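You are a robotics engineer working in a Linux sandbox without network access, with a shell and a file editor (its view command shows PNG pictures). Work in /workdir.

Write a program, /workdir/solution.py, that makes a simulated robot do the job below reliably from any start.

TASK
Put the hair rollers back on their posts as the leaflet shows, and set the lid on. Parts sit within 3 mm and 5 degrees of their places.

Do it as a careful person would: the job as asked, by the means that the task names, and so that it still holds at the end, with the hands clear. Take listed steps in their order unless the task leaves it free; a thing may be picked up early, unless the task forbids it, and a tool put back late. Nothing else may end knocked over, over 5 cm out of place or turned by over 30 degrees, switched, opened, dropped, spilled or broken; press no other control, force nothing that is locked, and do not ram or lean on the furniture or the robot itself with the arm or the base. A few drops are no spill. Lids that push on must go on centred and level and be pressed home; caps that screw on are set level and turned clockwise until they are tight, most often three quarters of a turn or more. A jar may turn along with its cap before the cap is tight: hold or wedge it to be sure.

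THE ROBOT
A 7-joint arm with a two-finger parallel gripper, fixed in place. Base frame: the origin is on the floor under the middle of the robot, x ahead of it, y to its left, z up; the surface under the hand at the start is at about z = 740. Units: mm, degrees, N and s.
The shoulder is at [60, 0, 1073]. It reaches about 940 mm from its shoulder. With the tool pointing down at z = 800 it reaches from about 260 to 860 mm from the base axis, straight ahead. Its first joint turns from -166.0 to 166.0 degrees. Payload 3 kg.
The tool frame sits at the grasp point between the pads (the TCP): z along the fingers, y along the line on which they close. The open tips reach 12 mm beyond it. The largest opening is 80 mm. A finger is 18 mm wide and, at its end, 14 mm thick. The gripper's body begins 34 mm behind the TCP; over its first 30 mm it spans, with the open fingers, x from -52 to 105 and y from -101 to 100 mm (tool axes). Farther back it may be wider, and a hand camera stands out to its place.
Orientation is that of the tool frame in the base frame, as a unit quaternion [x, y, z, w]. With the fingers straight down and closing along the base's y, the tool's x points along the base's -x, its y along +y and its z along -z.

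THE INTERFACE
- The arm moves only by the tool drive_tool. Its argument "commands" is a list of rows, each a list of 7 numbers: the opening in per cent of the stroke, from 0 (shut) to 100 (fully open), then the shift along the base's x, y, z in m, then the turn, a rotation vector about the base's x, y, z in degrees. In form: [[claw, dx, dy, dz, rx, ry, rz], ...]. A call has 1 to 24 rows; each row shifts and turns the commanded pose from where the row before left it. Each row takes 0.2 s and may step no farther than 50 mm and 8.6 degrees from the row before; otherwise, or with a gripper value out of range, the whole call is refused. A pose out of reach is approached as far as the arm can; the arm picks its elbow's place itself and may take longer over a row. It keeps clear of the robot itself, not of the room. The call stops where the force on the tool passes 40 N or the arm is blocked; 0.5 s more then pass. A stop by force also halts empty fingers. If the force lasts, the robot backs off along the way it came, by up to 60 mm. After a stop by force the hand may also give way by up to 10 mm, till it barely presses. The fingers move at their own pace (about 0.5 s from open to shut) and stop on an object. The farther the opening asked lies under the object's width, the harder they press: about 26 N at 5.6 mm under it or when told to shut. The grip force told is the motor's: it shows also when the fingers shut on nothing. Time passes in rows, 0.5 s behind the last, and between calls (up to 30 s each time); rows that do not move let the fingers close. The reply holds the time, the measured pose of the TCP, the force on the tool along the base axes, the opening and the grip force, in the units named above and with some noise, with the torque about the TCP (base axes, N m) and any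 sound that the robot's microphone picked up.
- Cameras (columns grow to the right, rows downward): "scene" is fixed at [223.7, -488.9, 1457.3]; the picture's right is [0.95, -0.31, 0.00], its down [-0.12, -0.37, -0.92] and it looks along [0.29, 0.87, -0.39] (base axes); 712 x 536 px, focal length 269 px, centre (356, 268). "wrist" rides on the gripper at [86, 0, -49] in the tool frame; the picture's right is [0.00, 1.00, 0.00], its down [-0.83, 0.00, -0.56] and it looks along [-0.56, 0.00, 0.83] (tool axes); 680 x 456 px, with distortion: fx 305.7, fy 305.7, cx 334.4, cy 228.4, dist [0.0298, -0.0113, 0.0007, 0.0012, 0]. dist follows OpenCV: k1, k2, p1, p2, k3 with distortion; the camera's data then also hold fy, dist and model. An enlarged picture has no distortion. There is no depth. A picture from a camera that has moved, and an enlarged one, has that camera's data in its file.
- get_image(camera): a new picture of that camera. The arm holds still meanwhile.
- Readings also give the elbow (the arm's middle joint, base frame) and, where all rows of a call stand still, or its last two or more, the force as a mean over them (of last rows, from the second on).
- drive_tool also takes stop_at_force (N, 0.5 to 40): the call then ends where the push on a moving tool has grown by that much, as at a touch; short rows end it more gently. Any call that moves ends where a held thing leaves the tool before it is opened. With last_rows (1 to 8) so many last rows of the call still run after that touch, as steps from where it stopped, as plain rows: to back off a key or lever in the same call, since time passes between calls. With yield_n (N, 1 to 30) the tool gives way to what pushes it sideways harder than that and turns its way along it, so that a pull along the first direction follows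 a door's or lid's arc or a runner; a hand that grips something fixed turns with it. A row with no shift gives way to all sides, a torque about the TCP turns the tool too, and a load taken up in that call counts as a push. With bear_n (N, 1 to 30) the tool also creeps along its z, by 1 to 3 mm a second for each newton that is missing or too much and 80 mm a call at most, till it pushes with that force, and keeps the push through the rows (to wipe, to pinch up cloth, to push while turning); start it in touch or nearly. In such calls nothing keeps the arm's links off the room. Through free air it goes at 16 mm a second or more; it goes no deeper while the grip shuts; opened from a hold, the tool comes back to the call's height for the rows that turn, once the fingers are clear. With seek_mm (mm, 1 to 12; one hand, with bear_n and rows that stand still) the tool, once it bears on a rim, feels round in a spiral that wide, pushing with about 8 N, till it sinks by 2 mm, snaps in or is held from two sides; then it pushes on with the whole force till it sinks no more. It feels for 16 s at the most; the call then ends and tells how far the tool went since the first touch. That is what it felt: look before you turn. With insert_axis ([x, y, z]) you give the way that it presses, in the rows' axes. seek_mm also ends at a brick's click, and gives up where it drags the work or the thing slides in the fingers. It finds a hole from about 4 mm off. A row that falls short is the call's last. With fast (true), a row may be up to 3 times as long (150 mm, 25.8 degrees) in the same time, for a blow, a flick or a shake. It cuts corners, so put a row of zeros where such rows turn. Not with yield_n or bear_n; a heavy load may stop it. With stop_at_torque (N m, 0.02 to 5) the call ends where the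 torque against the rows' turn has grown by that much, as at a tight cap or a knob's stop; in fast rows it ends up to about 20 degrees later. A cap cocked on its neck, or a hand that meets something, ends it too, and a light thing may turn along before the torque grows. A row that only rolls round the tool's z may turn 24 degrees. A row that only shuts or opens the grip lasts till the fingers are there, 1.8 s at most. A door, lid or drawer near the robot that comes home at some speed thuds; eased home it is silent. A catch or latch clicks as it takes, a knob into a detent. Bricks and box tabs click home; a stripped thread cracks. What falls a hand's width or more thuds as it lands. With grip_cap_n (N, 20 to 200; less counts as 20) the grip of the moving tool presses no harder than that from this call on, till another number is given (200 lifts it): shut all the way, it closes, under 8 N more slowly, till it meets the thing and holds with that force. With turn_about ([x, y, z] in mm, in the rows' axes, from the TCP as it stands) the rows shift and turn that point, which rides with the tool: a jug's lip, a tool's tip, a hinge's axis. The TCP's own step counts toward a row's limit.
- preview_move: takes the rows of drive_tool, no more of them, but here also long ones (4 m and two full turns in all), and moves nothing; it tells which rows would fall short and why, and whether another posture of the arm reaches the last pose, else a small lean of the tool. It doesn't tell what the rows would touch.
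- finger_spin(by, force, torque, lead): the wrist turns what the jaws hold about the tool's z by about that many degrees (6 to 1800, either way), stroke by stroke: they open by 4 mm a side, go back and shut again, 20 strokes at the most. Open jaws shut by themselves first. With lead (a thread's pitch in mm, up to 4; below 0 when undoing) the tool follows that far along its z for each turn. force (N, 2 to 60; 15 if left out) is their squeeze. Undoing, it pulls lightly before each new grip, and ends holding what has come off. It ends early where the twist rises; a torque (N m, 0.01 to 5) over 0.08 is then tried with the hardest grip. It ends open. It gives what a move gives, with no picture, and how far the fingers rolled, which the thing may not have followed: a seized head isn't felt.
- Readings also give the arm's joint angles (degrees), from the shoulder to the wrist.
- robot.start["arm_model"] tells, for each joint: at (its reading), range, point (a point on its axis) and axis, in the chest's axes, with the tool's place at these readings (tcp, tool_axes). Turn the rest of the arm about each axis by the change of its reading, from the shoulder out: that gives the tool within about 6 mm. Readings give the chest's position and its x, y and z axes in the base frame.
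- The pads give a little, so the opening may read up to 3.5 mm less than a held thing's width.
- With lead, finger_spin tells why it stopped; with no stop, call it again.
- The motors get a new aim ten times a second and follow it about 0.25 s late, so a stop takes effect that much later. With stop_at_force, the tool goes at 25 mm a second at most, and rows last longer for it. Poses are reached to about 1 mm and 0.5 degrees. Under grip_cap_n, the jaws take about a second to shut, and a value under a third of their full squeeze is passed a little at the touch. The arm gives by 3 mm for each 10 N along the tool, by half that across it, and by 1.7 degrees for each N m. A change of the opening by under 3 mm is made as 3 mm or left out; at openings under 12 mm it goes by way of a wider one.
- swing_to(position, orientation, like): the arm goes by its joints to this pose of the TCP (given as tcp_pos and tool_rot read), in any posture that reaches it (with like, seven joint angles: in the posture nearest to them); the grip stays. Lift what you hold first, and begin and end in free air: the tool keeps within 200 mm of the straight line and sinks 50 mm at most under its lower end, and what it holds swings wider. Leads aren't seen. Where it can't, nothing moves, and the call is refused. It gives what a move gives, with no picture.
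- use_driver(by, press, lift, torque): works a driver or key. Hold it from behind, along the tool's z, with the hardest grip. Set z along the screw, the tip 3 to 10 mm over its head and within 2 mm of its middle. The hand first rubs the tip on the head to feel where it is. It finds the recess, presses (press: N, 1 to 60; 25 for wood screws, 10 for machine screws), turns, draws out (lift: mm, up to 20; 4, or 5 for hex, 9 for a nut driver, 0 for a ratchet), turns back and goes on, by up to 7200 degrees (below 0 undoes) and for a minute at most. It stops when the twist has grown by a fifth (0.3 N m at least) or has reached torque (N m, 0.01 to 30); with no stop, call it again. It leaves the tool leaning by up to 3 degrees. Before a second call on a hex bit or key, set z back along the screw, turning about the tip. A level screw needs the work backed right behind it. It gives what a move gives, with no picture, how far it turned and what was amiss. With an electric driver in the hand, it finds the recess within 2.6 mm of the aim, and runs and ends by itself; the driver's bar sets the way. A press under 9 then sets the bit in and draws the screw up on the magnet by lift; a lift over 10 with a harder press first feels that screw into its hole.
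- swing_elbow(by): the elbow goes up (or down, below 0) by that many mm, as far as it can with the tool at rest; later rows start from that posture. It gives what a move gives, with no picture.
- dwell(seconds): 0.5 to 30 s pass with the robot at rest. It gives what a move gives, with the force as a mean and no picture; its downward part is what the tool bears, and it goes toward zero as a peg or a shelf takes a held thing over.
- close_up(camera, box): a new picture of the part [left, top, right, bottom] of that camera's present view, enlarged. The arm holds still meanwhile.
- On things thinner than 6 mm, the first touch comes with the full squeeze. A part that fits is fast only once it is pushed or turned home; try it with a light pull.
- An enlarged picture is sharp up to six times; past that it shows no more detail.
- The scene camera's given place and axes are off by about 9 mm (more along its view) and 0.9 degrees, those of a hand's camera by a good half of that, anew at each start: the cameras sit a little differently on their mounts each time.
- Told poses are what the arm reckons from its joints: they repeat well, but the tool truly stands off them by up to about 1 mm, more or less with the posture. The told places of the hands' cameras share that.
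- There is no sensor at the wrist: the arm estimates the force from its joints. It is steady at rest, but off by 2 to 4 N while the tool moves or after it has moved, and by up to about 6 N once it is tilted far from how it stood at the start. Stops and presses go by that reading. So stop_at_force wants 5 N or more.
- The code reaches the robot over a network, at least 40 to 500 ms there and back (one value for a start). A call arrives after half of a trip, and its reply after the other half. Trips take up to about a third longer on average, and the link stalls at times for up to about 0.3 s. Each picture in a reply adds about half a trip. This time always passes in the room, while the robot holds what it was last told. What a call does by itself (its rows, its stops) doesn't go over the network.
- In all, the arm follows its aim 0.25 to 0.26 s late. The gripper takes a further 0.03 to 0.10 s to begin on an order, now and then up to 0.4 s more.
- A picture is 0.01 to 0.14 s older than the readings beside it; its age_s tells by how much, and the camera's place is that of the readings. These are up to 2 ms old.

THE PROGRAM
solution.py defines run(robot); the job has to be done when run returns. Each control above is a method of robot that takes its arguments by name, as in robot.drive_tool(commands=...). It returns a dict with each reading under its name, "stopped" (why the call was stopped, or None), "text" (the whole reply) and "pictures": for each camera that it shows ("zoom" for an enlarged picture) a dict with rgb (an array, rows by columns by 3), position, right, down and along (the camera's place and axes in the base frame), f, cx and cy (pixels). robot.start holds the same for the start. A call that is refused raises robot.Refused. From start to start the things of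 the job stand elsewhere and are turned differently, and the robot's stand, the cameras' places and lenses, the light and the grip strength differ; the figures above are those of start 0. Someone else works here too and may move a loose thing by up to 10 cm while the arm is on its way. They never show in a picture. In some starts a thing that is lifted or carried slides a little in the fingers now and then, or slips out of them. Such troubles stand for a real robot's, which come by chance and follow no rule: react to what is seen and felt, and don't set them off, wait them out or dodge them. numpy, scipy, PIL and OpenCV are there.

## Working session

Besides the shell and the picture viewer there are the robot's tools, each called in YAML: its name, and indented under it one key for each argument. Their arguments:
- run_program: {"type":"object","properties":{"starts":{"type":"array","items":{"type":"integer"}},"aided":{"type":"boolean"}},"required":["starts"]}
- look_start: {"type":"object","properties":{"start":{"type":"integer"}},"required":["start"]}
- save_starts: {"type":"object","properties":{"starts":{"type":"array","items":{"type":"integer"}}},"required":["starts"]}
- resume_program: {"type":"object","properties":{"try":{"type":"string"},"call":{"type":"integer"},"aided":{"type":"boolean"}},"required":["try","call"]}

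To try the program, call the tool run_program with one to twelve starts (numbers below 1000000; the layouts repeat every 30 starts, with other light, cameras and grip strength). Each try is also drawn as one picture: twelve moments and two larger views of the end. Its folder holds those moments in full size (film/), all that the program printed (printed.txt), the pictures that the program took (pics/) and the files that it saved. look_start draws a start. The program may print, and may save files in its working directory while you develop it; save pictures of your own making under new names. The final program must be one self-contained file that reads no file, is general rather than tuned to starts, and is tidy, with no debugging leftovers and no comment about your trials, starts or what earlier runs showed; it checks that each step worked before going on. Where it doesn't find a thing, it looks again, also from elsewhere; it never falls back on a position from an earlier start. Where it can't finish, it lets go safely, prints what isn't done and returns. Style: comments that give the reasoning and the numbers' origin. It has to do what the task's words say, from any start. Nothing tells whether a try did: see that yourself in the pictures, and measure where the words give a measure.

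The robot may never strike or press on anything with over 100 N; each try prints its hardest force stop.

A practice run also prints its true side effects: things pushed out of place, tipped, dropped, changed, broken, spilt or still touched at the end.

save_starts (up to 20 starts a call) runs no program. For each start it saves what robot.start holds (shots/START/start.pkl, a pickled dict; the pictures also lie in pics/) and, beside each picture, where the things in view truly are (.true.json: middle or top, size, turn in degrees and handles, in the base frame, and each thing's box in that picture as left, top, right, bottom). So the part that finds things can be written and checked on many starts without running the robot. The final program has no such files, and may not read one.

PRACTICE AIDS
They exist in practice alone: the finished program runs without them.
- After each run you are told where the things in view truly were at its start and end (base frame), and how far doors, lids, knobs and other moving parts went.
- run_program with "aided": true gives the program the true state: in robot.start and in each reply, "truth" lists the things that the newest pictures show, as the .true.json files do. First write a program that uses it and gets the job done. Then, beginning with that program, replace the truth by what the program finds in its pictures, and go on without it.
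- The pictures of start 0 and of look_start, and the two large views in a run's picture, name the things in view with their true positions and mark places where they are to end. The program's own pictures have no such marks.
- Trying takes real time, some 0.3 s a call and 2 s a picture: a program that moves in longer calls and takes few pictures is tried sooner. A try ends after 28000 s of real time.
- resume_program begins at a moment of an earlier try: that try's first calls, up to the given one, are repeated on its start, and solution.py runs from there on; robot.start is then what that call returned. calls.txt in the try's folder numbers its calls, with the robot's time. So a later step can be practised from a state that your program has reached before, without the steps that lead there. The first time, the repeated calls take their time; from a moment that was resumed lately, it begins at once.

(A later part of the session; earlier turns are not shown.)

```bash
cd /workdir; cat src/10_parts.py src/30_plan.py src/35_grasp.py
```

```text
"""Put the hair rollers on their posts as the leaflet shows, and set the lid on.

The leaflet's order is: four large rollers on the back row, four medium ones on the
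middle row, five small ones on the front row, then the lid. A roller goes on with
its hole down and its red dot up.

The program finds the heater, calibrates the hand camera on the rollers' dots and then
repeats one loop: look, choose a grasp that is in reach and clear of everything, look
again, grip, measure the part in the fingers, place it, and check the result. A roller
that lies is first stood up on a free patch of the table.

Units are mm, degrees and N, in the base frame unless another is named.
"""
from copy import copy
from dataclasses import dataclass

import cv2
import numpy as np
from scipy.ndimage import gaussian_filter1d, maximum_filter
from scipy.optimize import least_squares
from scipy.spatial.transform import Rotation

# ---------------------------------------------------------------------------------
# The parts. Their sizes are triangulated from enlarged hand-camera pictures.
# The heater's frame has its origin on the table under the heater's middle, x towards
# the row of thick posts and y along the rows.
# ---------------------------------------------------------------------------------


@dataclass(frozen=True)
class Size:
    name: str
    radius: float       # of the cap and the foot; the ribbed body is RIB_DEPTH thinner
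    hue: float          # degrees, after white balance
    post_radius: float
    row_x: float        # where its posts stand in the heater's frame
    row_y: tuple


SIZES = (   # in the leaflet's order
    Size("large", 18.3, 271, 9, 51, (84, 28, -28, -84)),
    Size("medium", 15.3, 342, 7, -2, (84, 28, -28, -84)),
    Size("small", 12.5, 178, 5, -50, (90, 45, 0, -45, -90)),
)
ROLLER_COUNT = sum(len(size.row_y) for size in SIZES)
ROLLER_LENGTH = 62.0
CAP_LENGTH, RIB_DEPTH = 10.0, 1.0
DOT_RADIUS = 3.1
HEATER_HALF = np.array([93.0, 125.0])   # the cream body
DECK_HALF = np.array([84.2, 116.3])     # the dark plate on it, round which the lid sits
RIM_HEIGHT, DECK_HEIGHT, POST_HEIGHT = 34.5, 41.0, 89.0     # over the table
POST_TAPER = 2.0                        # a post's flat tip is this much thinner
LID_HALF = np.array([120.5, 88.5])      # x along its handle
LID_HEIGHT = 77.0
HANDLE_HALF = np.array([30.2, 10.0, 11.0])
HANDLE_ROUNDING = 4.5
HANDLE_LEVEL = 86.0                     # of its middle, over the lid's lower edge
TABLE_GUESS = 740.0                     # from the task; measured again in the calibration

UP = np.array([0.0, 0.0, 1.0])


class Setback(Exception):
    """A step did not work; the job looks again and goes on from what it finds."""


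def unit(v):
    return v / np.linalg.norm(v, axis=-1, keepdims=True)


def turn(axis, degrees):
    """Rotation matrices about a named axis, for one angle or an array of them."""
    vector = np.multiply.outer(np.radians(degrees), np.eye(3)["xyz".index(axis)])
    return Rotation.from_rotvec(vector).as_matrix()


def heading(v):
    return np.degrees(np.arctan2(v[..., 1], v[..., 0]))


def wrap(degrees, period=360):
    return (degrees + period / 2) % period - period / 2


def angle_between(a, b):
    return np.degrees(np.arccos(np.clip(np.sum(a * b, -1), -1, 1)))


def lattice(*values):
    """Every combination of the given values, one to a row."""
    return np.stack(np.meshgrid(*values, indexing="ij"), -1).reshape(-1, len(values)).astype(float)


@dataclass
class Frame:
    origin: np.ndarray
    axes: np.ndarray    # as columns

    @staticmethod
    def level(origin, yaw):
        return Frame(np.array(origin, float), turn("z", yaw))

    @property
    def yaw(self):
        return heading(self.axes[:, 0])

    def outer(self, points):
        """Points of this frame in the frame around it."""
        return self.origin + np.asarray(points, float) @ self.axes.T

    def inner(self, points):
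        return (np.asarray(points, float) - self.origin) @ self.axes

    def __matmul__(self, other):
        return Frame(self.outer(other.origin), self.axes @ other.axes)

    def inverse(self):
        return Frame(-self.origin @ self.axes, self.axes.T)

    def raised(self, by):
        """Shifted along its own z."""
        return Frame(self.outer(by * UP), self.axes)

    def nudged(self, step):
        """Shifted by step[:3] and turned by step[3:], both in its own axes."""
        return self @ Frame(step[:3], Rotation.from_rotvec(step[3:], degrees=True).as_matrix())


@dataclass(eq=False)
class Roller:
    size: Size
    middle: np.ndarray
    axis: np.ndarray            # from the hole to the dot
    top_known: bool = True      # an outline alone leaves open which end is which

    @property
    def top(self):
        return self.middle + self.axis * ROLLER_LENGTH / 2

    @property
    def foot(self):
        return self.middle - self.axis * ROLLER_LENGTH / 2

    @property
    def upright(self):
        return self.axis[2] > 0.9

    @property
    def lying(self):
        return abs(self.axis[2]) < 0.7

    def frame(self):
        """At its middle, with z along the axis and, if it lies, x level."""
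        x = unit(np.cross(UP if self.lying else [0, 1, 0], self.axis))
        return Frame(self.middle, np.column_stack([x, np.cross(self.axis, x), self.axis]))

    def moved(self, frame):
        return Roller(self.size, frame.outer(self.middle), frame.axes @ self.axis, self.top_known)

    def rims(self, grow=0.0):
        """Points round its two ends."""
        angle = np.linspace(0, 2 * np.pi, 16, endpoint=False)
        ring = np.column_stack([np.cos(angle), np.sin(angle), 0 * angle]) * (self.size.radius + grow)
        end = UP * (ROLLER_LENGTH / 2 + grow)
        return self.frame().outer(np.vstack([ring - end, ring + end]))


def seats(heater):
    """The rollers as they are to end up, in the leaflet's order."""
    height = DECK_HEIGHT + ROLLER_LENGTH / 2
    return [Roller(size, heater.outer([size.row_x, y, height]), UP) for size in SIZES for y in size.row_y]


# ---------------------------------------------------------------------------------
# Reach and clearance. A pose of the hand is [x, y, z, yaw, pitch, roll]. With all three
# angles zero the fingers point down and the camera is on the -x side. Pitch turns about
# the closing line and raises the camera; yaw is not wrapped, as it winds the last joint.
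# ---------------------------------------------------------------------------------

STROKE = 80.0
FINGER_REACH = 12.0     # beyond the TCP
CAMERA_IN_TOOL = np.array([86.0, 0.0, -49.0])
CAMERA_SLANT = 34.0     # it looks towards the fingers by this much
# Link lengths, from robot.start["arm_model"].
SHOULDER = np.array([60.0, 0.0, 1073.0])
UPPER_ARM, FOREARM, FOREARM_KINK = 326.6, 392.8, 12.1
WRIST_BACK, WRIST_ASIDE = 207.0, 88.0
LAST_JOINT = (-209.0, 119.0)


def tool_axes(poses):
    poses = np.asarray(poses, float)
    down = np.diag([-1.0, 1.0, -1.0])
    return turn("z", poses[..., 3]) @ turn("x", poses[..., 5]) @ turn("y", poses[..., 4]) @ down


def tool_frame(pose):
    return Frame(np.array(pose[:3], float), tool_axes(pose))


def shifted(poses, shift):
    poses = np.array(poses, float)
    poses[..., :3] += shift
    return poses


def way_out(poses):
    """The direction in which the open fingers leave a part: upwards, square to the closing line."""
    closing = tool_axes(poses)[..., 1]
    return unit(UP - closing * closing[..., 2:])


def posture(poses):
    """The arm with its elbow up: spare reach, spare angle of the wrist's joints, wrist, forearm."""
    axes = tool_axes(poses)
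    along = axes[..., 2]
    knuckle = poses[:, :3] - WRIST_BACK * along
    forearm = unit(knuckle - SHOULDER)
    for _ in range(6):      # the wrist's offset lies in the plane of the forearm and the tool
        aside = unit(forearm - along * np.sum(forearm * along, 1, keepdims=True))
        wrist = knuckle - WRIST_ASIDE * aside
        span = np.linalg.norm(wrist - SHOULDER, axis=1)
        line = unit(wrist - SHOULDER)
        cosine = (span ** 2 + FOREARM ** 2 - UPPER_ARM ** 2) / (2 * span * FOREARM)
        dip = (np.arccos(np.clip(cosine, -1, 1)) - np.radians(FOREARM_KINK))[:, None]
        forearm = line * np.cos(dip) - unit(UP - line * line[:, 2:]) * np.sin(dip)
    last = np.degrees(np.arctan2(np.sum(aside * axes[..., 1], 1), -np.sum(aside * axes[..., 0], 1)))
    wound = heading(wrist - SHOULDER) - poses[:, 3]
    last = wound + wrap(last - wound)
    # With the tool in line with the forearm the wrist would have to flip over.
    bend = angle_between(forearm, along)
    spare_angle = np.min([last - LAST_JOINT[0], LAST_JOINT[1] - last, bend, 165 - bend], axis=0)
    return UPPER_ARM + FOREARM - span, spare_angle, wrist, forearm


def balls(radius, *values):
    points = lattice(*values)
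    return np.column_stack([points, np.full(len(points), radius)])


def finger_balls(width):
    """Both fingers as balls [x, y, z, radius]: 18 x 14 mm tips that slant outwards higher up."""
    one = np.vstack([balls(2, (-7, 0, 7), (2, 12), (10, 1, -8)),
                     balls(2, (-8, 0, 8), (9, 18), (-17,)),
                     balls(2, (-9, 0, 9), (13, 24), (-27,))]) + [0, width / 2, 0, 0]
    return np.vstack([one, one * [1, -1, 1, 1]])


# The rest of the hand, after the task's figures, side views from the scene camera and touches on the table.
HAND_BALLS = np.vstack([
    balls(10, (-10, 10), np.linspace(-91, 91, 15), (-44,)),     # the body's lower face
    balls(12, (-16, 16), np.linspace(-89, 89, 9), (-66, -92, -120)),
    balls(6, (-46, -32), (-15, 0, 15), (-52, -68, -83)),        # the box opposite the camera
    *(balls(5, (x,), (-11, 0, 11), (z,)) for x, z in ((95, -53), (105, -68), (80, -62), (89, -78))),    # the camera
    balls(14, (93,), (0,), (-65,)),
    balls(10, (45, 65), (0,), (-84,)),                          # its bracket
    balls(50, (0,), (0,), (-150, -190, -230, -270)),            # the last joint's housing
])

# What is built round the heater's site, triangulated like the parts.
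LEAFLET_HALF_WIDTH, LEAFLET_LENGTH, LEAFLET_LEAN = 210.0, 297.0, 25.0      # an A3 board that leans back
LEAFLET_NEAR_X = 210.0  # about here its foot is looked for
SIDE_WALL_Y, BACK_WALL_X, TABLE_FRONT_X = 385.0, 405.0, -340.0
NEIGHBOUR_Y = -388.0    # here another job's things begin
NEIGHBOUR_BOXES = (     # lower and upper corners
    ((-46, -520, 0), (136, -390, 99)),          # a wooden stand
    ((-30, -440, 0), (125, -398, 136)),         # the pumps that stand in it
    ((-135, -900, 0), (-85, -388, 30)),         # a row of collars
    ((-135, -1200, 0), (405, -520, 140)),       # a tray and bottles
)


def box_distance(points, low, high):
    beyond = np.maximum(np.subtract(low, points), np.subtract(points, high))
    return np.linalg.norm(np.maximum(beyond, 0), axis=-1) + np.minimum(beyond.max(-1), 0)


def rod_distance(points, middle, axis, radius, length):
    offset = points - middle
    along = offset @ axis
    out = np.sqrt(np.maximum(np.sum(offset * offset, -1) - along ** 2, 0)) - radius
    over = np.abs(along) - length / 2
    return np.hypot(np.maximum(out, 0), np.maximum(over, 0)) + np.minimum(np.maximum(out, over), 0)


def lid_balls(lid):
    """Points along the lid's lower and upper edge. Its frame's origin is on the floor under its middle."""
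    x, y = LID_HALF
    heights = (0, LID_HEIGHT)
    points = np.vstack([lattice(np.linspace(-x, x, 17), (-y, y), heights), lattice((-x, x), np.linspace(-y, y, 13), heights)])
    return np.column_stack([lid.outer(points), np.zeros(len(points))])


def roller_balls(roller):
    """A chain of balls that stands for a carried roller."""
    radius = roller.size.radius
    steps = np.linspace(-1, 1, 5)[:, None] * (ROLLER_LENGTH / 2 - radius / 2)
    return np.column_stack([roller.middle + steps * roller.axis, np.full(5, radius)])


class Bench:
    """Where things are, as far as is known, and how far the robot keeps from them."""

    def __init__(self, site):
        self.site = site        # under the heater as first found, with x away from the robot
        self.heater = site
        self.loose = []         # rollers that are not on a post
        self.filled = set()     # numbers of the seats that have their roller
        self.lid = None         # its frame, while it stands somewhere
        self.leaflet = None     # at the middle of its foot, z up its face and x into it

    @property
    def table(self):
        return self.site.origin[2]

    def seated(self):
        return [seat for number, seat in enumerate(seats(self.heater)) if number in self.filled]

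    def leaning(self, x, y):
        return self.site @ Frame(np.array([x, y, 0.0]), turn("y", LEAFLET_LEAN))

    def boards(self):
        """The leaning boards as (frame, half width). One that isn't located is taken to fill its whole stretch."""
        ours = (self.leaflet, LEAFLET_HALF_WIDTH + 2) if self.leaflet else (self.leaning(LEAFLET_NEAR_X - 20, 0), 350)
        return ours, (self.leaning(LEAFLET_NEAR_X, NEIGHBOUR_Y - 420), 400)

    def over_heater(self, point):
        return (np.abs(self.heater.inner(point)[:2]) < HEATER_HALF).all()

    def on_table(self, point):
        """Whether a roller can be there; this rules out the ones printed on the leaflet."""
        x, y, _ = self.site.inner(point)
        for board, half in self.boards():
            depth, aside, _ = board.inner([point[0], point[1], self.table])
            if depth > -5 and abs(aside) < half + 3:
                return False
        return TABLE_FRONT_X - 20 < x < BACK_WALL_X and NEIGHBOUR_Y - 200 < y < SIDE_WALL_Y

    def distance(self, points, ignore=()):
        """From points to the nearest thing other than the table top."""
        local = self.site.inner(points)
        found = [SIDE_WALL_Y - local[..., 1], BACK_WALL_X - local[..., 0],
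                 box_distance(self.heater.inner(points), (*-HEATER_HALF, -50), (*HEATER_HALF, DECK_HEIGHT))]
        found += [box_distance(local, low, high) for low, high in NEIGHBOUR_BOXES]
        found += [box_distance(board.inner(points), (0, -half, -100), (200, half, LEAFLET_LENGTH))
                  for board, half in self.boards()]
        if self.lid is not None and "lid" not in ignore:
            found.append(box_distance(self.lid.inner(points), (*-LID_HALF, -50), (*LID_HALF, LID_HEIGHT)))
            found.append(box_distance(self.lid.raised(HANDLE_LEVEL).inner(points), -HANDLE_HALF, HANDLE_HALF))
        nearest = np.min(found, axis=0)

        # Posts and rollers concern only the points that are low down.
        low = local[..., 2] < DECK_HEIGHT + ROLLER_LENGTH + 90
        rods = [(self.heater.outer([size.row_x, y, POST_HEIGHT / 2]), UP, size.post_radius, POST_HEIGHT)
                for size in SIZES for y in size.row_y]
        rods += [(roller.middle, roller.axis, roller.size.radius, ROLLER_LENGTH)
                 for roller in self.loose + self.seated() if roller not in ignore]
        low_points = points[low]
< truncated lines 359-397 >
...n()


def wound_yaws(point, yaws):
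    """Each of these yaws in the windings that the last joint may allow at that point."""
    ahead = heading(np.asarray(point) - SHOULDER)
    yaws = ahead + wrap(np.asarray(yaws, float) - ahead)
    yaws = np.concatenate([yaws, yaws + 360])
    return yaws[(yaws > ahead - 130) & (yaws < ahead + 230)]


def poses_at(point, yaws, pitches, rolls=(0,)):
    return lattice(*np.asarray(point)[:, None], wound_yaws(point, yaws), pitches, rolls)


def awkwardness(poses):
    """Other things being equal, the hand stands upright with its camera towards the robot."""
    swung = np.abs(poses[:, 3] - heading(poses[:, :3] - SHOULDER))
    return 0.01 * swung + 0.1 * np.abs(poses[:, 4]) + 0.3 * np.abs(poses[:, 5])


# ---------------------------------------------------------------------------------
# Grasps and places
# ---------------------------------------------------------------------------------

GRIP_DEPTH = 8.0    # under a roller's top: the pads cover its cap, and only the slim tips go between neighbours
TAKE_GAP, LEAVE_GAP = 6.0, 3.0      # between a pad and the part, on the way to it and from it
ALL_ROUND = np.arange(0, 360, 7.5)
PITCHES = (0, 10, -10, 20, -20, 30, 40, 46)     # lowered by over 20 degrees the camera is the hand's lowest part
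STAND_PITCH = 45.0  # half the quarter turn that stands a roller up


@dataclass
class Grasp:
    pose: np.ndarray
    span: float     # the part's width between the pads
    cost: float


def cheapest(grasps):
    return min((grasp for grasp in grasps if grasp.pose is not None), key=lambda grasp: grasp.cost, default=None)


def top_grasp(bench, roller, pitches, gap=TAKE_GAP, ignore=()):
    """For a roller that stands, on the table or on its post."""
    span = 2 * roller.size.radius
    poses = poses_at(roller.middle + UP * (ROLLER_LENGTH / 2 - GRIP_DEPTH), ALL_ROUND, pitches)
    poses, lifts = raised(poses, (0, 4))
    pose, cost = bench.best_pose(poses, span + 2 * gap, [roller, *ignore], lifts)
    return cheapest([Grasp(pose, span, cost)])


def mounting_grasp(bench, roller, seat):
    """A grasp whose pitch also suits the post, since the roller keeps its tilt in the fingers."""
    options = []
    for pitch in PITCHES:
        take = top_grasp(bench, roller, (pitch,))
        leave = take and top_grasp(bench, seat, (pitch,), LEAVE_GAP, [roller])
        if leave:
            options.append(Grasp(take.pose, take.span, take.cost + leave.cost))
    return cheapest(options)


def raised(poses, lifts):
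    """Each pose drawn back by each lift, which keeps the finger tips off the table; and those lifts."""
    return (np.vstack([shifted(poses, lift * way_out(poses)) for lift in lifts]), np.repeat(lifts, len(poses)))


def standing_up_poses(roller):
    """Across a lying roller's cap, slanted towards its hole."""
    point = roller.top - 10 * roller.axis
    return raised(poses_at(point, [heading(roller.axis)], (STAND_PITCH - 4, STAND_PITCH), (-6, 0, 6)), (1, 3, 5))


def standing_up_grasp(bench, roller, ignore=()):
    poses, lifts = standing_up_poses(roller)
    span = 2 * roller.size.radius
    pose, cost = bench.best_pose(poses, span + 2 * TAKE_GAP, [roller, *ignore], 0.5 * lifts - 0.3 * (poses[:, 4] - STAND_PITCH))
    return cheapest([Grasp(pose, span, cost)])


def carrying_grasp(bench, roller, ignore=()):
    """Any grasp that gets a roller out of where it is: from above, across it, or by its two ends."""
    if abs(roller.axis[2]) > 0.95:
        return top_grasp(bench, roller, PITCHES, ignore=ignore)
    along = heading(roller.axis) + np.array([0, 180])
    pitches = (-20, -10, 0, 10, 20, 30, 38, 45)
    across = [poses_at(roller.middle + shift * roller.axis, along, pitches, np.arange(-21, 22, 7))
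              for shift in (0, -10, 10, -20, 20)]
    families = ((np.vstack(across), 2 * roller.size.radius, 0),
                (poses_at(roller.middle, along + 90, pitches), ROLLER_LENGTH, 6))
    options = []
    for poses, span, dislike in families:
        poses, lifts = raised(poses, (0, 3, 6))
        off_middle = np.abs((poses[:, :3] - roller.middle) @ roller.axis)
        pose, cost = bench.best_pose(poses, span + 2 * TAKE_GAP, [roller, *ignore], dislike + 0.5 * lifts + 0.1 * off_middle)
        options.append(Grasp(pose, span, cost))
    return cheapest(options)


def moving_grasp(bench, roller, ignore=()):
    """The grasp by which to move a roller: one that brings it nearer to standing dot up, if there is one."""
    righting = None
    if roller.top_known and abs(roller.axis[2]) < 0.2:
        righting = standing_up_grasp(bench, roller, ignore)
    elif roller.top_known and roller.axis[2] < -0.95:       # on its head: it is first laid down
        righting = top_grasp(bench, roller, (-STAND_PITCH,), ignore=ignore)
    return righting or carrying_grasp(bench, roller, ignore)


def in_the_way(bench, roller):
    """The loose neighbour to move so that the hand can get at a roller, or None if that won't help."""
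    others = [other for other in bench.loose if other is not roller]
    grasp = moving_grasp(bench, roller, others)
    if grasp is None:
        return None
    way = shifted([grasp.pose] * 3, np.outer((0, 12, 30), way_out(grasp.pose)))

    def gap(other):
        return bench.clearance(way, grasp.span + 2 * TAKE_GAP, set(bench.loose) - {other}).min()

    return next((other for other in sorted(others, key=gap)[:4] if moving_grasp(bench, other)), None)


def endangered(bench, number):
    """A loose roller that the hand could no longer get at once that seat is filled, or None."""
    later = copy(bench)
    later.filled = bench.filled | {number}
    seat = seats(bench.heater)[number]
    near = [roller for roller in bench.loose if np.linalg.norm(roller.middle - seat.middle) < 170]
    return next((roller for roller in near if not moving_grasp(later, roller) and moving_grasp(bench, roller)), None)


def centred(held):
    """A roller in the tool frame as the closing pads leave it: midway between them, and square to them."""
    endways = abs(held.axis[1]) > 0.7
    axis = unit(held.axis * ([0, 1, 0] if endways else [1, 0, 1]))
    return Roller(held.size, held.middle * [1, 0, 1], axis, held.top_known)


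def holding_poses(held, middle, yaws, lying=False):
    """Poses that put a held roller (in the tool frame) at middle, upright or level."""
    x, y, z = held.axis * [-1, 1, -1]       # as the hand holds it with all angles zero
    if not lying:
        sign = 1 if held.top_known else np.sign(z)
        pitch, roll = np.degrees([np.arctan2(-sign * x, sign * z), np.arctan2(sign * y, np.hypot(x, z))])
    elif abs(y) < 0.7:
        pitch, roll = np.degrees(np.arctan(z / x)), 0
    else:
        pitch, roll = 0, -np.degrees(np.arctan(z / y))
    poses = poses_at(middle, yaws, (pitch,), (roll,))
    return shifted(poses, -tool_axes(poses) @ held.middle)


def free_spots(bench, near):
    """Places on the table with room round them, the nearest and roomiest first."""
    spots = bench.site.outer(lattice(np.arange(TABLE_FRONT_X + 90, 160, 30), np.arange(-330, 241, 30), (20,)))
    room = bench.distance(spots)
    cost = 0.1 * np.linalg.norm(spots - near, axis=1) - np.minimum(room, 110)
    return [spots[n] - 20 * UP for n in np.argsort(cost) if room[n] > 45]


def spot_to_stand(bench, held, span, near):
    """The pose in which to stand the held roller on the table."""
    options = []
    for spot in free_spots(bench, near)[:40]:
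        poses = holding_poses(held, spot + UP * ROLLER_LENGTH / 2, ALL_ROUND[::2])
        pose, cost = bench.best_pose(poses, span + 2 * TAKE_GAP, least_gap=4)
        if pose is not None:
            options.append(Grasp(pose, span, cost))
        if len(options) == 5:
            break
    return cheapest(options)


def spot_to_lay(bench, held, span, near):
    """The pose in which to lay the held roller down, turned so that it can then be stood up."""
    options = []
    for spot in free_spots(bench, near)[:40]:
        poses = holding_poses(held, spot + UP * (held.size.radius + 0.5), ALL_ROUND[::3], lying=True)
        for pose in poses:
            pose, cost = bench.best_pose(np.array([shifted(pose, lift * UP) for lift in (0, 2, 4)]),
                                         span + 2 * LEAVE_GAP, dislike=np.array([0, 4, 8]))
            after = pose is not None and standing_up_grasp(bench, held.moved(tool_frame(pose)))
            if after:
                options.append(Grasp(pose, span, cost + 2 * after.cost))
        if len(options) >= 25:
            break
    return cheapest(options)


def spot_for(bench, held, span, near):
    """Where to put a held roller down: standing dot up, or else lying, or else standing as it is."""
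    return (held.top_known and spot_to_stand(bench, held, span, near) or spot_to_lay(bench, held, span, near)
            or spot_to_stand(bench, Roller(held.size, held.middle, held.axis, False), span, near))


HANDLE_GRIP = LID_HEIGHT + 16     # even slanted, the finger tips stay 1 mm over the lid
HANDLE_SPAN = 2 * HANDLE_HALF[1]


def lid_seat(heater):
    return heater @ Frame.level([0, 0, RIM_HEIGHT], 90)


def is_home(lid, heater):
    """Whether the lid sits round the deck, which leaves it 1.5 mm of play.

    Its height decides: with even one side on the deck, its middle would be 3 mm higher.
    """
    seat = lid_seat(heater)
    x, y, z = seat.inner(lid.origin)
    return np.hypot(x, y) < 8 and abs(z) < 1.6 and abs(wrap(lid.yaw - seat.yaw, 180)) < 5 and lid.axes[2, 2] > 0.999


def handle_pose(bench, lid, pitch):
    """The better of the two ways round to grip the handle at that pitch, and its cost."""
    poses = []
    for way_round in (0, 180):
        axes = lid.axes @ turn("z", way_round) @ turn("y", pitch)
        yaw, roll, slant = Rotation.from_matrix(axes).as_euler("ZXY", degrees=True)
        poses.append(poses_at(lid.outer(HANDLE_GRIP * UP), [yaw], (slant,), (roll,)))
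    return bench.best_pose(np.vstack(poses), HANDLE_SPAN + 2 * TAKE_GAP, ["lid"], least_gap=8)


def lid_grasp(bench, lid):
    """A grasp across the handle whose pitch suits both the lid's place and the heater."""
    options = []
    for pitch in (0, 8, -8, 16, -14, 24, 32):
        (pose, take), (_, leave) = handle_pose(bench, lid, pitch), handle_pose(bench, lid_seat(bench.heater), pitch)
        if np.isfinite(take + leave):
            options.append(Grasp(pose, HANDLE_SPAN, take + leave))
    return cheapest(options)


def lid_pose(bench, held, place):
    """The pose that puts the held lid (its frame in the tool's) level at a place, either way round, or None."""
    x, y, z = held.axes[:, 2] * [-1, 1, -1]
    poses = poses_at(place.origin, place.yaw + np.array([0, 180]), *np.degrees([[np.arctan2(-x, z)], [np.arcsin(y)]]))
    poses[:, 3] += wrap(place.yaw - heading(tool_axes(poses) @ held.axes[:, 0]), 180)
    return bench.best_pose(shifted(poses, -tool_axes(poses) @ held.origin), HANDLE_SPAN + 2 * TAKE_GAP, ["lid"])[0]


def lid_drag(bench):
    """How to slide a lid whose handle is out of reach: the pose that presses on its top, and the shift."""
    lid, edge = bench.lid, lid_balls(bench.lid)[:, :3]
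    shifts = lattice(np.arange(-180, 1, 20), np.arange(-60, 1, 15), (0,)) @ bench.site.axes.T
    options = []
    for shift in sorted(shifts, key=np.linalg.norm)[1:]:
        goal = Frame(lid.origin + shift, lid.axes)
        gaps = [bench.distance(edge + part * shift, ["lid"]).min() for part in (0, 0.3, 0.6, 1)]
        over_edge = bench.site.inner(edge + shift)[:, 0].min() < TABLE_FRONT_X + 10
        grasp = None if over_edge or min(gaps[1:]) < min(gaps[0] - 1, 15) else lid_grasp(bench, goal)
        if grasp:
            # Pulled by a point ahead of its middle, the lid trails without turning.
            point = lid.outer(LID_HEIGHT * UP) + 85 * unit(shift) + FINGER_REACH * UP
            pose, cost = bench.best_pose(poses_at(point, ALL_ROUND, (0, 10, 20, 30, 40)), 0, ["lid"], least_gap=8)
            if pose is not None and (np.abs(lid.inner(point)[:2]) < LID_HALF - 15).all():
                options.append((cost + 2 * grasp.cost + 0.03 * np.linalg.norm(shift), pose, shift))
    return min(options, key=lambda option: option[0])[1:] if options else None


def viewpoint(bench, target, yaws, slant, distance):
    """A pose that shows the target from that far, with the camera looking about that way.

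    slant is the sight line's angle from straight down. The target is kept in the part
    of the picture that the fingers leave free. Returns None if there is no such pose.
    """
    yaws = np.atleast_1d(yaws)
    poses, dislike = [], []
    for swing, more_slant in lattice((0, -15, 15, -35, 35, -60, 60), (0, -10, 10, 20)):
        sight = np.radians(slant + more_slant)
        some = poses_at(target, yaws + swing, np.arange(-20, 41, 10))
        off_centre = np.abs(slant + more_slant - (CAMERA_SLANT - 8 - some[:, 4]))
        some = some[off_centre < 17]
        level = turn("z", some[:, 3])[..., 0]
        eye = -distance * (np.sin(sight) * level - np.cos(sight) * UP)
        poses.append(shifted(some, eye - tool_axes(some) @ CAMERA_IN_TOOL))
        dislike.append(0.25 * abs(swing) + 0.4 * abs(more_slant) + 0.15 * off_centre[off_centre < 17])
    return bench.best_pose(np.vstack(poses), STROKE, dislike=np.concatenate(dislike), least_gap=15)[0]


def between(start, goal, stride, twist=6.0):
    """Evenly spaced poses from just after start to goal."""
    turned = np.linalg.norm(goal[3:] - start[3:]) * 1.2     # a bound on the true turn at the pitches used
    count = int(np.ceil(max(np.linalg.norm(goal[:3] - start[:3]) / stride, turned / twist, 1)))
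    return np.linspace(start, goal, count + 1)[1:]


def route(bench, start, goal, height, width, load=None):
    """Way points: up to that height over the table, across, and down to the goal.

    Where the hand would brush something as it turns, it first draws back towards the robot.
    """
    def aloft(pose):
        return shifted(pose, UP * max(bench.table + height - pose[2], 0))

    def drawn_in(pose, by):
        return shifted(pose, -by * unit((pose[:3] - SHOULDER) * [1, 1, 0]))

    first, last = aloft(start), aloft(goal)
    best = None
    for out, back, higher in sorted(lattice((0, 90, 180), (0, 90, 180), (0, 70)), key=sum):
        way = [first, shifted(drawn_in(first, out), higher * UP), shifted(drawn_in(last, back), higher * UP), last]
        poses = np.vstack([between(a, b, 25, 10) for a, b in zip(way, way[1:])])
        spare, spare_angle, _, _ = posture(poses)
        gaps = bench.clearance(poses, width, load=load)
        # Nothing on the way should be tighter than the ends are anyway.
        margin = min(np.min(values - min(wish, values[0], values[-1]))
                     for values, wish in ((gaps, 25), (spare, 15), (spare_angle, 12)))
        if best is None or margin > best[0]:
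            best = margin, way
        if margin > -1:
            break
    return best[1] + [goal]
```

```bash
cd /workdir; sed -n 180,244p src/30_plan.py; cat src/60_arm.py
```

```text
        low = local[..., 2] < DECK_HEIGHT + ROLLER_LENGTH + 90
        rods = [(self.heater.outer([size.row_x, y, POST_HEIGHT / 2]), UP, size.post_radius, POST_HEIGHT)
                for size in SIZES for y in size.row_y]
        rods += [(roller.middle, roller.axis, roller.size.radius, ROLLER_LENGTH)
                 for roller in self.loose + self.seated() if roller not in ignore]
        low_points = points[low]
        nearest[low] = np.min([nearest[low]] + [rod_distance(low_points, *rod) for rod in rods], axis=0)
        return nearest

    def clearance(self, poses, width, ignore=(), load=None):
        """The least gap round the fingers, hand, wrist and load (balls in the tool frame) at each pose."""
        poses = np.atleast_2d(poses)
        fingers = finger_balls(width)
        hand = np.vstack([fingers, HAND_BALLS] + ([] if load is None else [load]))
        points = poses[:, None, :3] + hand[:, :3] @ tool_axes(poses).transpose(0, 2, 1)
        _, _, wrist, forearm = posture(poses)
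        arm = wrist[:, None] - forearm[:, None] * np.array([0, 80, 160, 240])[:, None]
        points = np.concatenate([points, arm], axis=1)
        radius = np.r_[hand[:, 3], np.full(4, 72)]
        over_table = points[..., 2] - self.table - radius
        # The table's height is well known, so the finger tips need only 1.5 mm over it.
        tips = over_table[:, :len(fingers)]
        tips[tips > 1.5] = np.inf
        over_table[:, len(fingers) + len(HAND_BALLS):len(hand)] = np.inf    # a load may be set down on it
        return np.minimum(self.distance(points, ignore) - radius, over_table).min(axis=1)

    def best_pose(self, poses, width, ignore=(), dislike=0.0, load=None, least_gap=2.5):
        """The pose in reach that is roomiest, there and on the way down to it, and its cost.

        dislike is added to each pose's cost. Returns (None, inf) if no pose will do.
        """
        spare, spare_angle, _, _ = posture(poses)
        # Near full stretch or a joint's stop the arm follows badly, so those poses cost more.
        cost = dislike + awkwardness(poses) + 0.4 * np.maximum(25 - spare, 0) + 0.3 * np.maximum(30 - spare_angle, 0)
        keep = np.flatnonzero((spare > 6) & (spare_angle > 12))
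        gap = np.full(len(poses), np.inf)
        for back in (0, 12, 30, 60):
            if len(keep):
                there = shifted(poses[keep], back * way_out(poses[keep]))
                gap[keep] = np.minimum(gap[keep], self.clearance(there, width, ignore, load))
                keep = keep[gap[keep] > least_gap]
        if not len(keep):
            return None, np.inf
        cost = cost[keep] + 0.25 * np.maximum(12 - gap[keep], 0) ** 2
        return poses[keep[cost.argmin()]], cost.min()


def wound_yaws(point, yaws):
    """Each of these yaws in the windings that the last joint may allow at that point."""
    ahead = heading(np.asarray(point) - SHOULDER)
    yaws = ahead + wrap(np.asarray(yaws, float) - ahead)
    yaws = np.concatenate([yaws, yaws + 360])
    return yaws[(yaws > ahead - 130) & (yaws < ahead + 230)]


def poses_at(point, yaws, pitches, rolls=(0,)):
    return lattice(*np.asarray(point)[:, None], wound_yaws(point, yaws), pitches, rolls)


def awkwardness(poses):
    """Other things being equal, the hand stands upright with its camera towards the robot."""
    swung = np.abs(poses[:, 3] - heading(poses[:, :3] - SHOULDER))
    return 0.01 * swung + 0.1 * np.abs(poses[:, 4]) + 0.3 * np.abs(poses[:, 5])


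# ---------------------------------------------------------------------------------
# The arm
# ---------------------------------------------------------------------------------

SQUEEZE = 30.0      # N: a cap slows the jaws, and this one is just over their full squeeze of about 26


class Arm:
    """Moves by poses, and takes pictures with the hand camera."""

    def __init__(self, robot):
        self.robot = robot
        self.camera = Camera()
        self.claw = 100.0
        self.note(robot.start)
        self.camera_axes = tool_frame(self.pose).axes.T @ told_frame(robot.start["pictures"]["wrist"]).axes
        # The told camera place is off its nominal one by a part that turns with the hand (up to 5 mm)
        # and a part that doesn't (1.5 mm). Each picture adds three equations for them, good to 0.2 mm.
        self.equations = [np.column_stack([np.diag(0.2 / np.repeat([5, 1.5], 3)), np.zeros(6)])]

    def note(self, reply):
        self.width, self.joints = reply["gripper_width"], reply["joint angles"]
        self.force = np.array(reply["force"], float)
        self.locate(Frame(np.array(reply["tcp_pos"], float), Rotation.from_quat(reply["tool_rot"]).as_matrix()))

    def locate(self, tool):
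        yaw, roll, pitch = Rotation.from_matrix(tool.axes @ np.diag([-1, 1, -1])).as_euler("ZXY", degrees=True)
        wound = heading(tool.origin - SHOULDER) - self.joints[6]
        self.pose = np.array([*tool.origin, wound + wrap(yaw - wound), pitch, roll])

    def send(self, rows, **options):
        """Run rows in calls of 24 at most. Returns why they were stopped, or None."""
        for first in range(0, len(rows), 24):
            commands = [[self.claw, *map(float, row)] for row in rows[first:first + 24]]
            reply = self.robot.drive_tool(commands=commands, **options)
            self.note(reply)
            if reply["stopped"]:
                return reply["stopped"]
        return None

    def drive(self, way, stride=40.0, rest=0, **options):
        """Go through the way points. Returns why the arm was stopped, or None."""
        poses = [self.pose]
        for goal in way:
            if np.abs(goal - poses[-1]).max() > 0.05:
                poses.extend(between(poses[-1], np.asarray(goal), stride))
        poses = np.array(poses)
        axes = tool_axes(poses)
        turns = [Rotation.from_matrix(b @ a.T).as_rotvec(degrees=True) for a, b in zip(axes, axes[1:])]
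        rows = [np.r_[step / 1000, twist] for step, twist in zip(np.diff(poses[:, :3], axis=0), turns)]
        return self.send(rows + [np.zeros(6)] * rest, **options)

    def move(self, way, stride=40.0):
        """Go through free air, and check that the arm got there."""
        stopped = self.drive(way, stride, rest=1)
        miss = np.abs(self.pose - way[-1])
        if not stopped and (miss[:3].max() > 2.5 or miss[3:].max() > 1.5) and miss.max() < 30:
            stopped = self.drive(way[-1:], stride, rest=1)
            miss = np.abs(self.pose - way[-1])
        if stopped or miss[:3].max() > 5 or miss[3:].max() > 3:
            raise Setback(f"the arm did not get where it was sent ({stopped or np.round(miss)})")

    def rest(self):
        self.send([np.zeros(6)] * 2)

    def feel(self, goal, force):
        """Go slowly towards a pose until the push has grown by force. Returns how far short the tool ends."""
        start = self.pose
        self.drive([goal], stride=5.0, stop_at_force=force)
        return (goal - self.pose)[:3] @ unit((goal - start)[:3])

    def seek(self, radius):
        """Bear down lightly and feel round for the place where the held part sinks in."""
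        self.send([np.zeros(6)] * 4, bear_n=8, seek_mm=radius, insert_axis=[0, 0, -1])

    def aim_fingers(self, width):
        """The opening for the next rows."""
        self.claw = float(np.clip(100 * width / STROKE, 0, 100))

    def open_to(self, width):
        self.aim_fingers(width)
        self.rest()

    def shut(self, span):
        """Pause just short of the part, then close under a force cap: jaws that snap shut can jam it."""
        rows = [[100 * width / STROKE] + [0] * 6 for width in (span + 5, span + 1.5, span + 1.5, 0, 0)]
        reply = self.robot.drive_tool(commands=rows, grip_cap_n=SQUEEZE)
        self.note(reply)
        self.claw = 0.0
        if reply["stopped"]:
            self.rest()

    def holds(self, span):
        """Whether the fingers stand as they do on a part that wide: the pads give by up to 3.5 mm."""
        return self.claw == 0 and span - 6 < self.width < span + 2.5

    def view(self, picture):
        """A hand-camera picture that was taken in the present pose."""
        tool, told = tool_frame(self.pose), told_frame(picture)
        self.equations.append(np.column_stack([tool.axes, np.eye(3), told.origin - tool.outer(CAMERA_IN_TOOL)]))
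        rows = np.vstack(self.equations)
        turning, self.camera.drift = np.linalg.lstsq(rows[:, :6], rows[:, 6], rcond=None)[0].reshape(2, 3)
        mount = Frame(CAMERA_IN_TOOL + turning, self.camera_axes)
        view = View(picture, self.camera, Frame(told.origin - self.camera.drift, told.axes) @ mount.inverse())
        view.hide_fingers(self.width)
        return view

    def look(self):
        view = self.view(self.robot.get_image(camera="wrist")["pictures"]["wrist"])
        self.locate(view.tool)      # the camera's pose is told more finely, and later, than the tool's
        return view
```

```bash
cd /workdir; sed -n 1,330p src/40_view.py
```

```text
# ---------------------------------------------------------------------------------
# Pictures
# ---------------------------------------------------------------------------------


class Camera:
    """What is learnt about one camera: its colour cast and how it really sits on its mount."""

    def __init__(self):
        self.drift = np.zeros(3)    # the part of the told place's error that stays put in the base frame
        self.error = np.zeros(6)    # the part that turns with the camera, as a nudge of the told pose
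        self.gains = np.ones(3, np.float32)

    def balance(self, rgb):
        """Take the many nearly grey pixels (table, walls) to be grey."""
        pixels = rgb.reshape(-1, 3).astype(np.float32)
        high, low = pixels.max(1), pixels.min(1)
        grey = pixels[(high - low < 0.25 * high) & (high > np.median(high)) & (high < 245)]
        if len(grey):
            self.gains = 1 / np.median(grey / grey.mean(1, keepdims=True), axis=0)


def told_frame(picture):
    axes = np.column_stack([picture["right"], picture["down"], picture["along"]])
    return Frame(np.array(picture["position"], float), Rotation.from_matrix(axes).as_matrix())


class View:
    """One picture with its geometry."""

    def __init__(self, picture, camera, tool=None):
        self.camera, self.tool = camera, tool
        self.told = told_frame(picture)
        self.rgb = picture["rgb"].astype(np.float32) * camera.gains
        self.grey = self.rgb.mean(2)
        self.redness = self.rgb[..., 0] - self.rgb[..., 2]      # all three kinds of roller are much bluer than the dot
        self.focal = np.array([picture["f"], picture.get("fy", picture["f"])])
        self.centre = np.array([picture["cx"], picture["cy"]]) - 0.5    # pixel indices count from a pixel's middle
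        self.lens = np.array(picture.get("dist", np.zeros(5)), float)
        self.open = np.ones(self.grey.shape, np.float32)    # 0 where the hand or its load is in the way
        self.hue, self.saturation, self.value = cv2.split(cv2.cvtColor(self.rgb, cv2.COLOR_RGB2HSV))

    @property
    def frame(self):
        return Frame(self.told.origin - self.camera.drift, self.told.axes).nudged(self.camera.error)

    def distort(self, xy):
        k1, k2, p1, p2, k3 = self.lens
        x, y = xy[..., 0], xy[..., 1]
        r2 = np.minimum(x * x + y * y, 2.5)     # the lens model holds only about the field of view
        radial = 1 + r2 * (k1 + r2 * (k2 + r2 * k3))
        return np.stack([x * radial + 2 * p1 * x * y + p2 * (r2 + 2 * x * x),
                         y * radial + p1 * (r2 + 2 * y * y) + 2 * p2 * x * y], -1)

    def project(self, points):
        local = self.frame.inner(points)
        xy = np.clip(local[..., :2] / np.maximum(local[..., 2:], 1e-3), -20, 20)
        return self.distort(xy) * self.focal + self.centre

    def rays(self, pixels):
        seen = (np.asarray(pixels, float) - self.centre) / self.focal
        xy = seen
        for _ in range(5):
            xy = xy + seen - self.distort(xy)
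        return unit(np.concatenate([xy, np.ones_like(xy[..., :1])], -1) @ self.frame.axes.T)

    def on_level(self, pixels, z):
        rays, eye = self.rays(pixels), self.frame.origin
        return eye + rays * (z - eye[2]) / np.minimum(rays[..., 2:], -1e-3)

    def sample(self, image, points):
        """The image's values where the points appear; 0 outside the picture."""
        pixels = self.project(points).astype(np.float32)
        shape = pixels.shape[:-1]
        pixels = pixels.reshape(-1, shape[-1], 2)
        return cv2.remap(np.float32(image), pixels, None, cv2.INTER_LINEAR).reshape(shape)

    def sees(self, points):
        return self.sample(self.open, np.atleast_2d(points)) > 0.99

    def shadow(self, points):
        """The pixels covered by the convex hull of the points."""
        mask = np.zeros(self.grey.shape, np.uint8)
        corners = np.round(self.project(points) * 8).astype(np.int32)
        cv2.fillConvexPoly(mask, cv2.convexHull(corners), 1, shift=3)
        return mask > 0

    def hide(self, points):
        self.open[self.shadow(points)] = 0

    def unmasked(self):
        view = copy(self)
        view.open = np.ones_like(self.open)
        return view

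    def hide_fingers(self, width):
        """Mask the fingers, tips and shanks apart, with 3 mm to spare."""
        for side in (-1, 1):
            tip = lattice((-12, 12), (-1, 17), (-11, 13))
            shank = np.vstack([lattice((-13, 13), (4, 18), (-9,)), lattice((-14, 14), (2, 30), (-28, -38))])
            for part in (tip, shank):
                self.hide(self.tool.outer((part + [0, width / 2, 0]) * [1, side, 1]))

    def coloured(self, size):
        """The pixels that have a roller size's colour.

        Hues keep within about 6 degrees of their own. The dark deck and the lid share
        the purple hue, but their saturation stays under 0.2.
        """
        off = np.abs(wrap(self.hue - size.hue))
        return (off < 15) & (self.saturation > (0.24 if size is SIZES[0] else 0.17)) & (self.value > 25)

    def tint(self, size):
        """How much of that colour each pixel has. Being linear, it keeps blurred edges in place."""
        pure = cv2.cvtColor(np.float32([[[size.hue, 1, 1]]]), cv2.COLOR_HSV2RGB)[0, 0]
        pure = unit(pure - pure.mean())
        aside = np.cross(pure, unit(np.ones(3))).astype(np.float32)
        return np.maximum(self.rgb @ pure - np.abs(self.rgb @ aside), 0)


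def level_grid(centre, half, step):
    """A square of points on the level of centre; its first index runs along x."""
    ticks = np.arange(-half, half + step / 2, step)
    return centre + lattice(ticks, ticks, (0,)).reshape(len(ticks), len(ticks), 3)


def edge_offsets(view, image, points, outward, reach, least_step):
    """Look across an outline for the steepest fall of the image.

    Returns how far out from each point it lies, and whether it is a clear edge.
    """
    ticks = np.linspace(-reach - 1, reach + 1, 61)
    lines = points[:, None] + ticks[:, None] * outward[:, None]
    pixel = np.linalg.norm(points.mean(0) - view.frame.origin) / view.focal[0]
    blur = max(0.7 * pixel / (ticks[1] - ticks[0]), 1)
    profile = view.sample(image, lines)
    fall = -gaussian_filter1d(profile, blur, axis=1, order=1, mode="nearest")
    best = np.clip(fall.argmax(1), 1, len(ticks) - 2)
    rows = np.arange(len(points))
    before, peak, after = (fall[rows, best + k] for k in (-1, 0, 1))
    between = np.clip(0.5 * (before - after) / np.minimum(before - 2 * peak + after, -1e-9), -1, 1)
    offsets = ticks[best] + between * (ticks[1] - ticks[0])
    step = peak * 4 * pixel / (ticks[1] - ticks[0])     # the camera spreads an edge over some four pixels
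    return offsets, (step > least_step) & (np.abs(offsets) < reach) & view.sees(lines[:, ::15]).all(1)


def fit_outline(frame, traces, give, reaches, least_step):
    """Move a frame until a thing's outline lies on the edges in the pictures.

    Each trace is (view, image, outline). outline(eye) gives, in that frame and for a camera at
    eye, points of the outline, its direction there, and a vector to the side where the image is
    lower. give is how far each of the six nudges is trusted to be off. Returns the frame and
    the share of the outline in sight that then lies on edges.
    """
    total = np.zeros(6)
    for reach in reaches:
        slopes, offsets, in_view = [], [], 0
        for view, image, outline in traces:
            eye = frame.inner(view.frame.origin)
            points, tangents, sides = outline(eye)
            outward = unit(np.cross(points - eye, tangents))
            outward *= np.sign(np.sum(outward * sides, 1, keepdims=True))
            offset, clear = edge_offsets(view, image, frame.outer(points), outward @ frame.axes.T, reach, least_step)
            slopes.append(np.hstack([outward, np.radians(np.cross(points, outward))])[clear])
            offsets.append(offset[clear])
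            in_view += view.sees(frame.outer(points)).sum()
        slopes, offsets = np.vstack(slopes), np.concatenate(offsets)
        step, stiffness = np.zeros(6), 1 / np.square(give)
        for scale in (reach, reach / 2, reach / 4, reach / 6):     # stray edges count less and less
            weight = 1 / (1 + ((offsets - slopes @ step) / scale) ** 2) ** 2
            step = np.linalg.solve(slopes.T * weight @ slopes + np.diag(stiffness),
                                   slopes.T @ (weight * offsets) - stiffness * total)
        frame, total = frame.nudged(step), total + step
    return frame, np.sum(np.abs(offsets) < reaches[-1] / 2) / max(in_view, 12)


def rectangle(half, count, corner):
    """Points along a level rectangle's sides, short of its corners, with tangents and outward normals."""
    points, normals = [], []
    for axis in (0, 1):
        for sign in (-1, 1):
            side, normal = np.zeros((count, 3)), np.zeros((count, 3))
            side[:, axis], normal[:, axis] = sign * half[axis], sign
            side[:, 1 - axis] = np.linspace(-1, 1, count) * (half[1 - axis] - corner)
            points.append(side)
            normals.append(normal)
    normals = np.vstack(normals)
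    return np.vstack(points), np.cross(UP, normals), normals


def block_outline(half, low, high, count, corner):
    """The outline of a block from above: the foot of the sides that face the eye, else their top."""
    def outline(eye):
        points, tangents, normals = rectangle(half, count, corner)
        points[:, 2] = np.where(np.sum((eye - points) * normals, 1) > 0, low, high)
        return points, tangents, normals
    return outline


# ---------------------------------------------------------------------------------
# The heater
# ---------------------------------------------------------------------------------


def spot_heater(view, centre, half, least=0.55):
    """Search a square of the table for a dark deck in a light rim. Returns a frame, or None."""
    step = 4.0
    grid = level_grid(np.array([centre[0], centre[1], TABLE_GUESS + RIM_HEIGHT + 2]), half + 160, step)
    light = cv2.GaussianBlur(np.log(view.sample(view.grey, grid) + 8), (0, 0), 0.7)
    seen = np.float32(view.sees(grid))
    rim, _, normals = rectangle(DECK_HALF + 4, 9, 15)
    cells, pad = len(grid) - 80, 40

    def at(image, offset):
        i, j = np.round(offset[:2] / step).astype(int) + pad
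        return image[i:i + cells, j:j + cells]

    best, found = 0.0, None
    for yaw in range(0, 180, 3):
        axes, sides = turn("z", yaw), np.zeros((4, cells, cells), np.float32)
        for number, (point, normal) in enumerate(zip(rim @ axes.T, normals @ axes.T)):
            inside = point - 14 * normal
            sides[number // 9] += np.clip(at(light, point) - at(light, inside), 0, 0.6) * at(seen, point) * at(seen, inside)
        score = (sides.mean(0) + sides.min(0)) / (2 * 9 * 0.6)     # 1 if all four sides are plain to see
        i, j = np.unravel_index(score.argmax(), score.shape)
        if score[i, j] > best:
            best, found = score[i, j], Frame.level([*grid[i + pad, j + pad, :2], TABLE_GUESS], yaw)
    return found if best > least else None


def fit_heater(heater, views, reaches, height_give=0.01):
    """Refine the heater's frame on the edge of its dark deck. Returns it and the share of the edge found."""
    outline = block_outline(DECK_HALF, RIM_HEIGHT, DECK_HEIGHT - 1, 20, 12)     # its upper edge is eased
    give = (10, 10, height_give, 1e-3, 1e-3, 5)
    return fit_outline(heater, [(view, -view.grey, outline) for view in views], give, reaches, 25)


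def posts_fit(heater, views):
    """How well the pictures bear out this way round of the heater: a post's tip is lighter than all round it."""
    steps = []
    for view in views:
        for seat in seats(heater):
            tip = seat.foot + UP * (POST_HEIGHT - DECK_HEIGHT)
            points = tip + np.vstack([ring(1), ring(seat.size.post_radius + 2)])
            if view.sees(points).all():
                inside, around = np.log(view.sample(view.grey, points) + 8).reshape(2, -1)
                steps.append(np.clip(inside.mean() - np.median(around), -0.3, 0.3))
    return np.sum(steps)


# ---------------------------------------------------------------------------------
# Rollers
# ---------------------------------------------------------------------------------


def ring(radius, count=24):
    angle = np.linspace(0, 2 * np.pi, count, endpoint=False)
    return radius * np.column_stack([np.cos(angle), np.sin(angle), 0 * angle])


def find_dot(view, near):
    """The middle of a red dot on the level of a point within 3 mm of it, or None."""
    for _ in range(3):
        patch = level_grid(near, 8, 0.25)
        if not view.sees(patch).all():
            return None
        red, far = view.sample(view.redness, patch), np.linalg.norm(patch - near, axis=2)
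        around, peak = np.median(red[(far > 6) & (far < 8)]), np.percentile(red[far < 4], 90)
        if peak < max(around + 15, 25):
            return None
        weight = np.clip(((red - around) / (peak - around) - 0.3) / 0.4, 0, 1) * (far < 6.5)
        near = np.tensordot(weight, patch, 2) / weight.sum()
    radius = np.sqrt(weight.sum() / np.pi) * 0.25
    return near if 0.65 < radius / DOT_RADIUS < 1.4 else None


def has_top(view, size, dot):
    """Whether a disc of that size's colour lies round the dot."""
    points = dot + np.vstack([ring(7), ring(size.radius - 3)])
    # A lamp's glare can pale a top, so here the hue alone decides.
    fits = (np.abs(wrap(view.hue - size.hue)) < 20) & (view.saturation > 0.1)
    return view.sample(fits, points).mean() > 0.85


def upright_rollers(view, bench, foot_level):
    """The rollers that stand dot up with their feet on that level."""
    grid = level_grid(bench.site.outer([30, -60, foot_level + ROLLER_LENGTH]), 520, 1.5)
    red = view.sample(view.redness, grid)
    spots = cv2.GaussianBlur(red, (0, 0), 1.2) - cv2.GaussianBlur(red, (0, 0), 3.5)
    near = np.linalg.norm(grid - view.frame.origin, axis=2) < 480      # farther off a dot is under 4 pixels wide
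    found = []
    for place in grid[(spots == maximum_filter(spots, 9)) & (spots > 6) & (red > 20) & near]:
        sizes = [size for size in SIZES if has_top(view, size, place)] if bench.on_table(place) else []
        dot = find_dot(view, place) if sizes else None
        if dot is not None:
            found.append(Roller(sizes[0], dot - UP * ROLLER_LENGTH / 2, UP))
    return found


def roller_outline(size):
    """A roller's outline in its own frame: an arc at each end and the body's two flanks."""
    def outline(eye):
        towards, graze = np.arctan2(eye[1], eye[0]), np.arccos(min(size.radius / np.hypot(*eye[:2]), 1))
        points, tangents = [], []
        for end in (-1, 1):
            face_seen = end * unit(eye - UP * end * ROLLER_LENGTH / 2)[2] > 0.18    # a grazed face mirrors grey
            span = np.pi - graze if face_seen else graze
            angle = towards + np.pi * face_seen + np.linspace(-0.9, 0.9, 17) * span
            out = np.column_stack([np.cos(angle), np.sin(angle), 0 * angle])
            points.append(out * (size.radius - 0.2) + UP * end * (ROLLER_LENGTH / 2 - 0.2))    # its edges are eased
            tangents.append(np.cross(UP, out))
        for side in (-1, 1):
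            out = np.tile([np.cos(towards + side * graze), np.sin(towards + side * graze), 0], (11, 1))
            points.append(out * (size.radius - RIB_DEPTH) + np.linspace(-17, 15, 11)[:, None] * UP)
            tangents.append(np.tile(UP, (11, 1)))
        points, tangents = np.vstack(points), np.vstack(tangents)
        rays, middle_ray = unit(points - eye), unit(-eye)
        # Seen from near the axis, the nearer end hides the thinner flanks.
        to_end = np.abs(np.sign(eye[2]) * (ROLLER_LENGTH / 2 - CAP_LENGTH) - points[:, 2])
        passing = to_end * np.hypot(rays[:, 0], rays[:, 1]) / np.maximum(np.abs(rays[:, 2]), 1e-6)
        shown = (np.abs(tangents[:, 2]) < 0.5) | (np.hypot(passing, size.radius - RIB_DEPTH) > size.radius)
        return points[shown], tangents[shown], (rays - middle_ray * (rays @ middle_ray)[:, None])[shown]
    return outline


def fit_roller(roller, views, give, reaches):
    """Refine a roller on its coloured outline. Returns it and the share of the outline found."""
    traces = [(view, view.tint(roller.size), roller_outline(roller.size)) for view in views]
    frame, found = fit_outline(roller.frame(), traces, give, reaches, 10)
    return Roller(roller.size, frame.origin, frame.axes[:, 2], roller.top_known), found
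```

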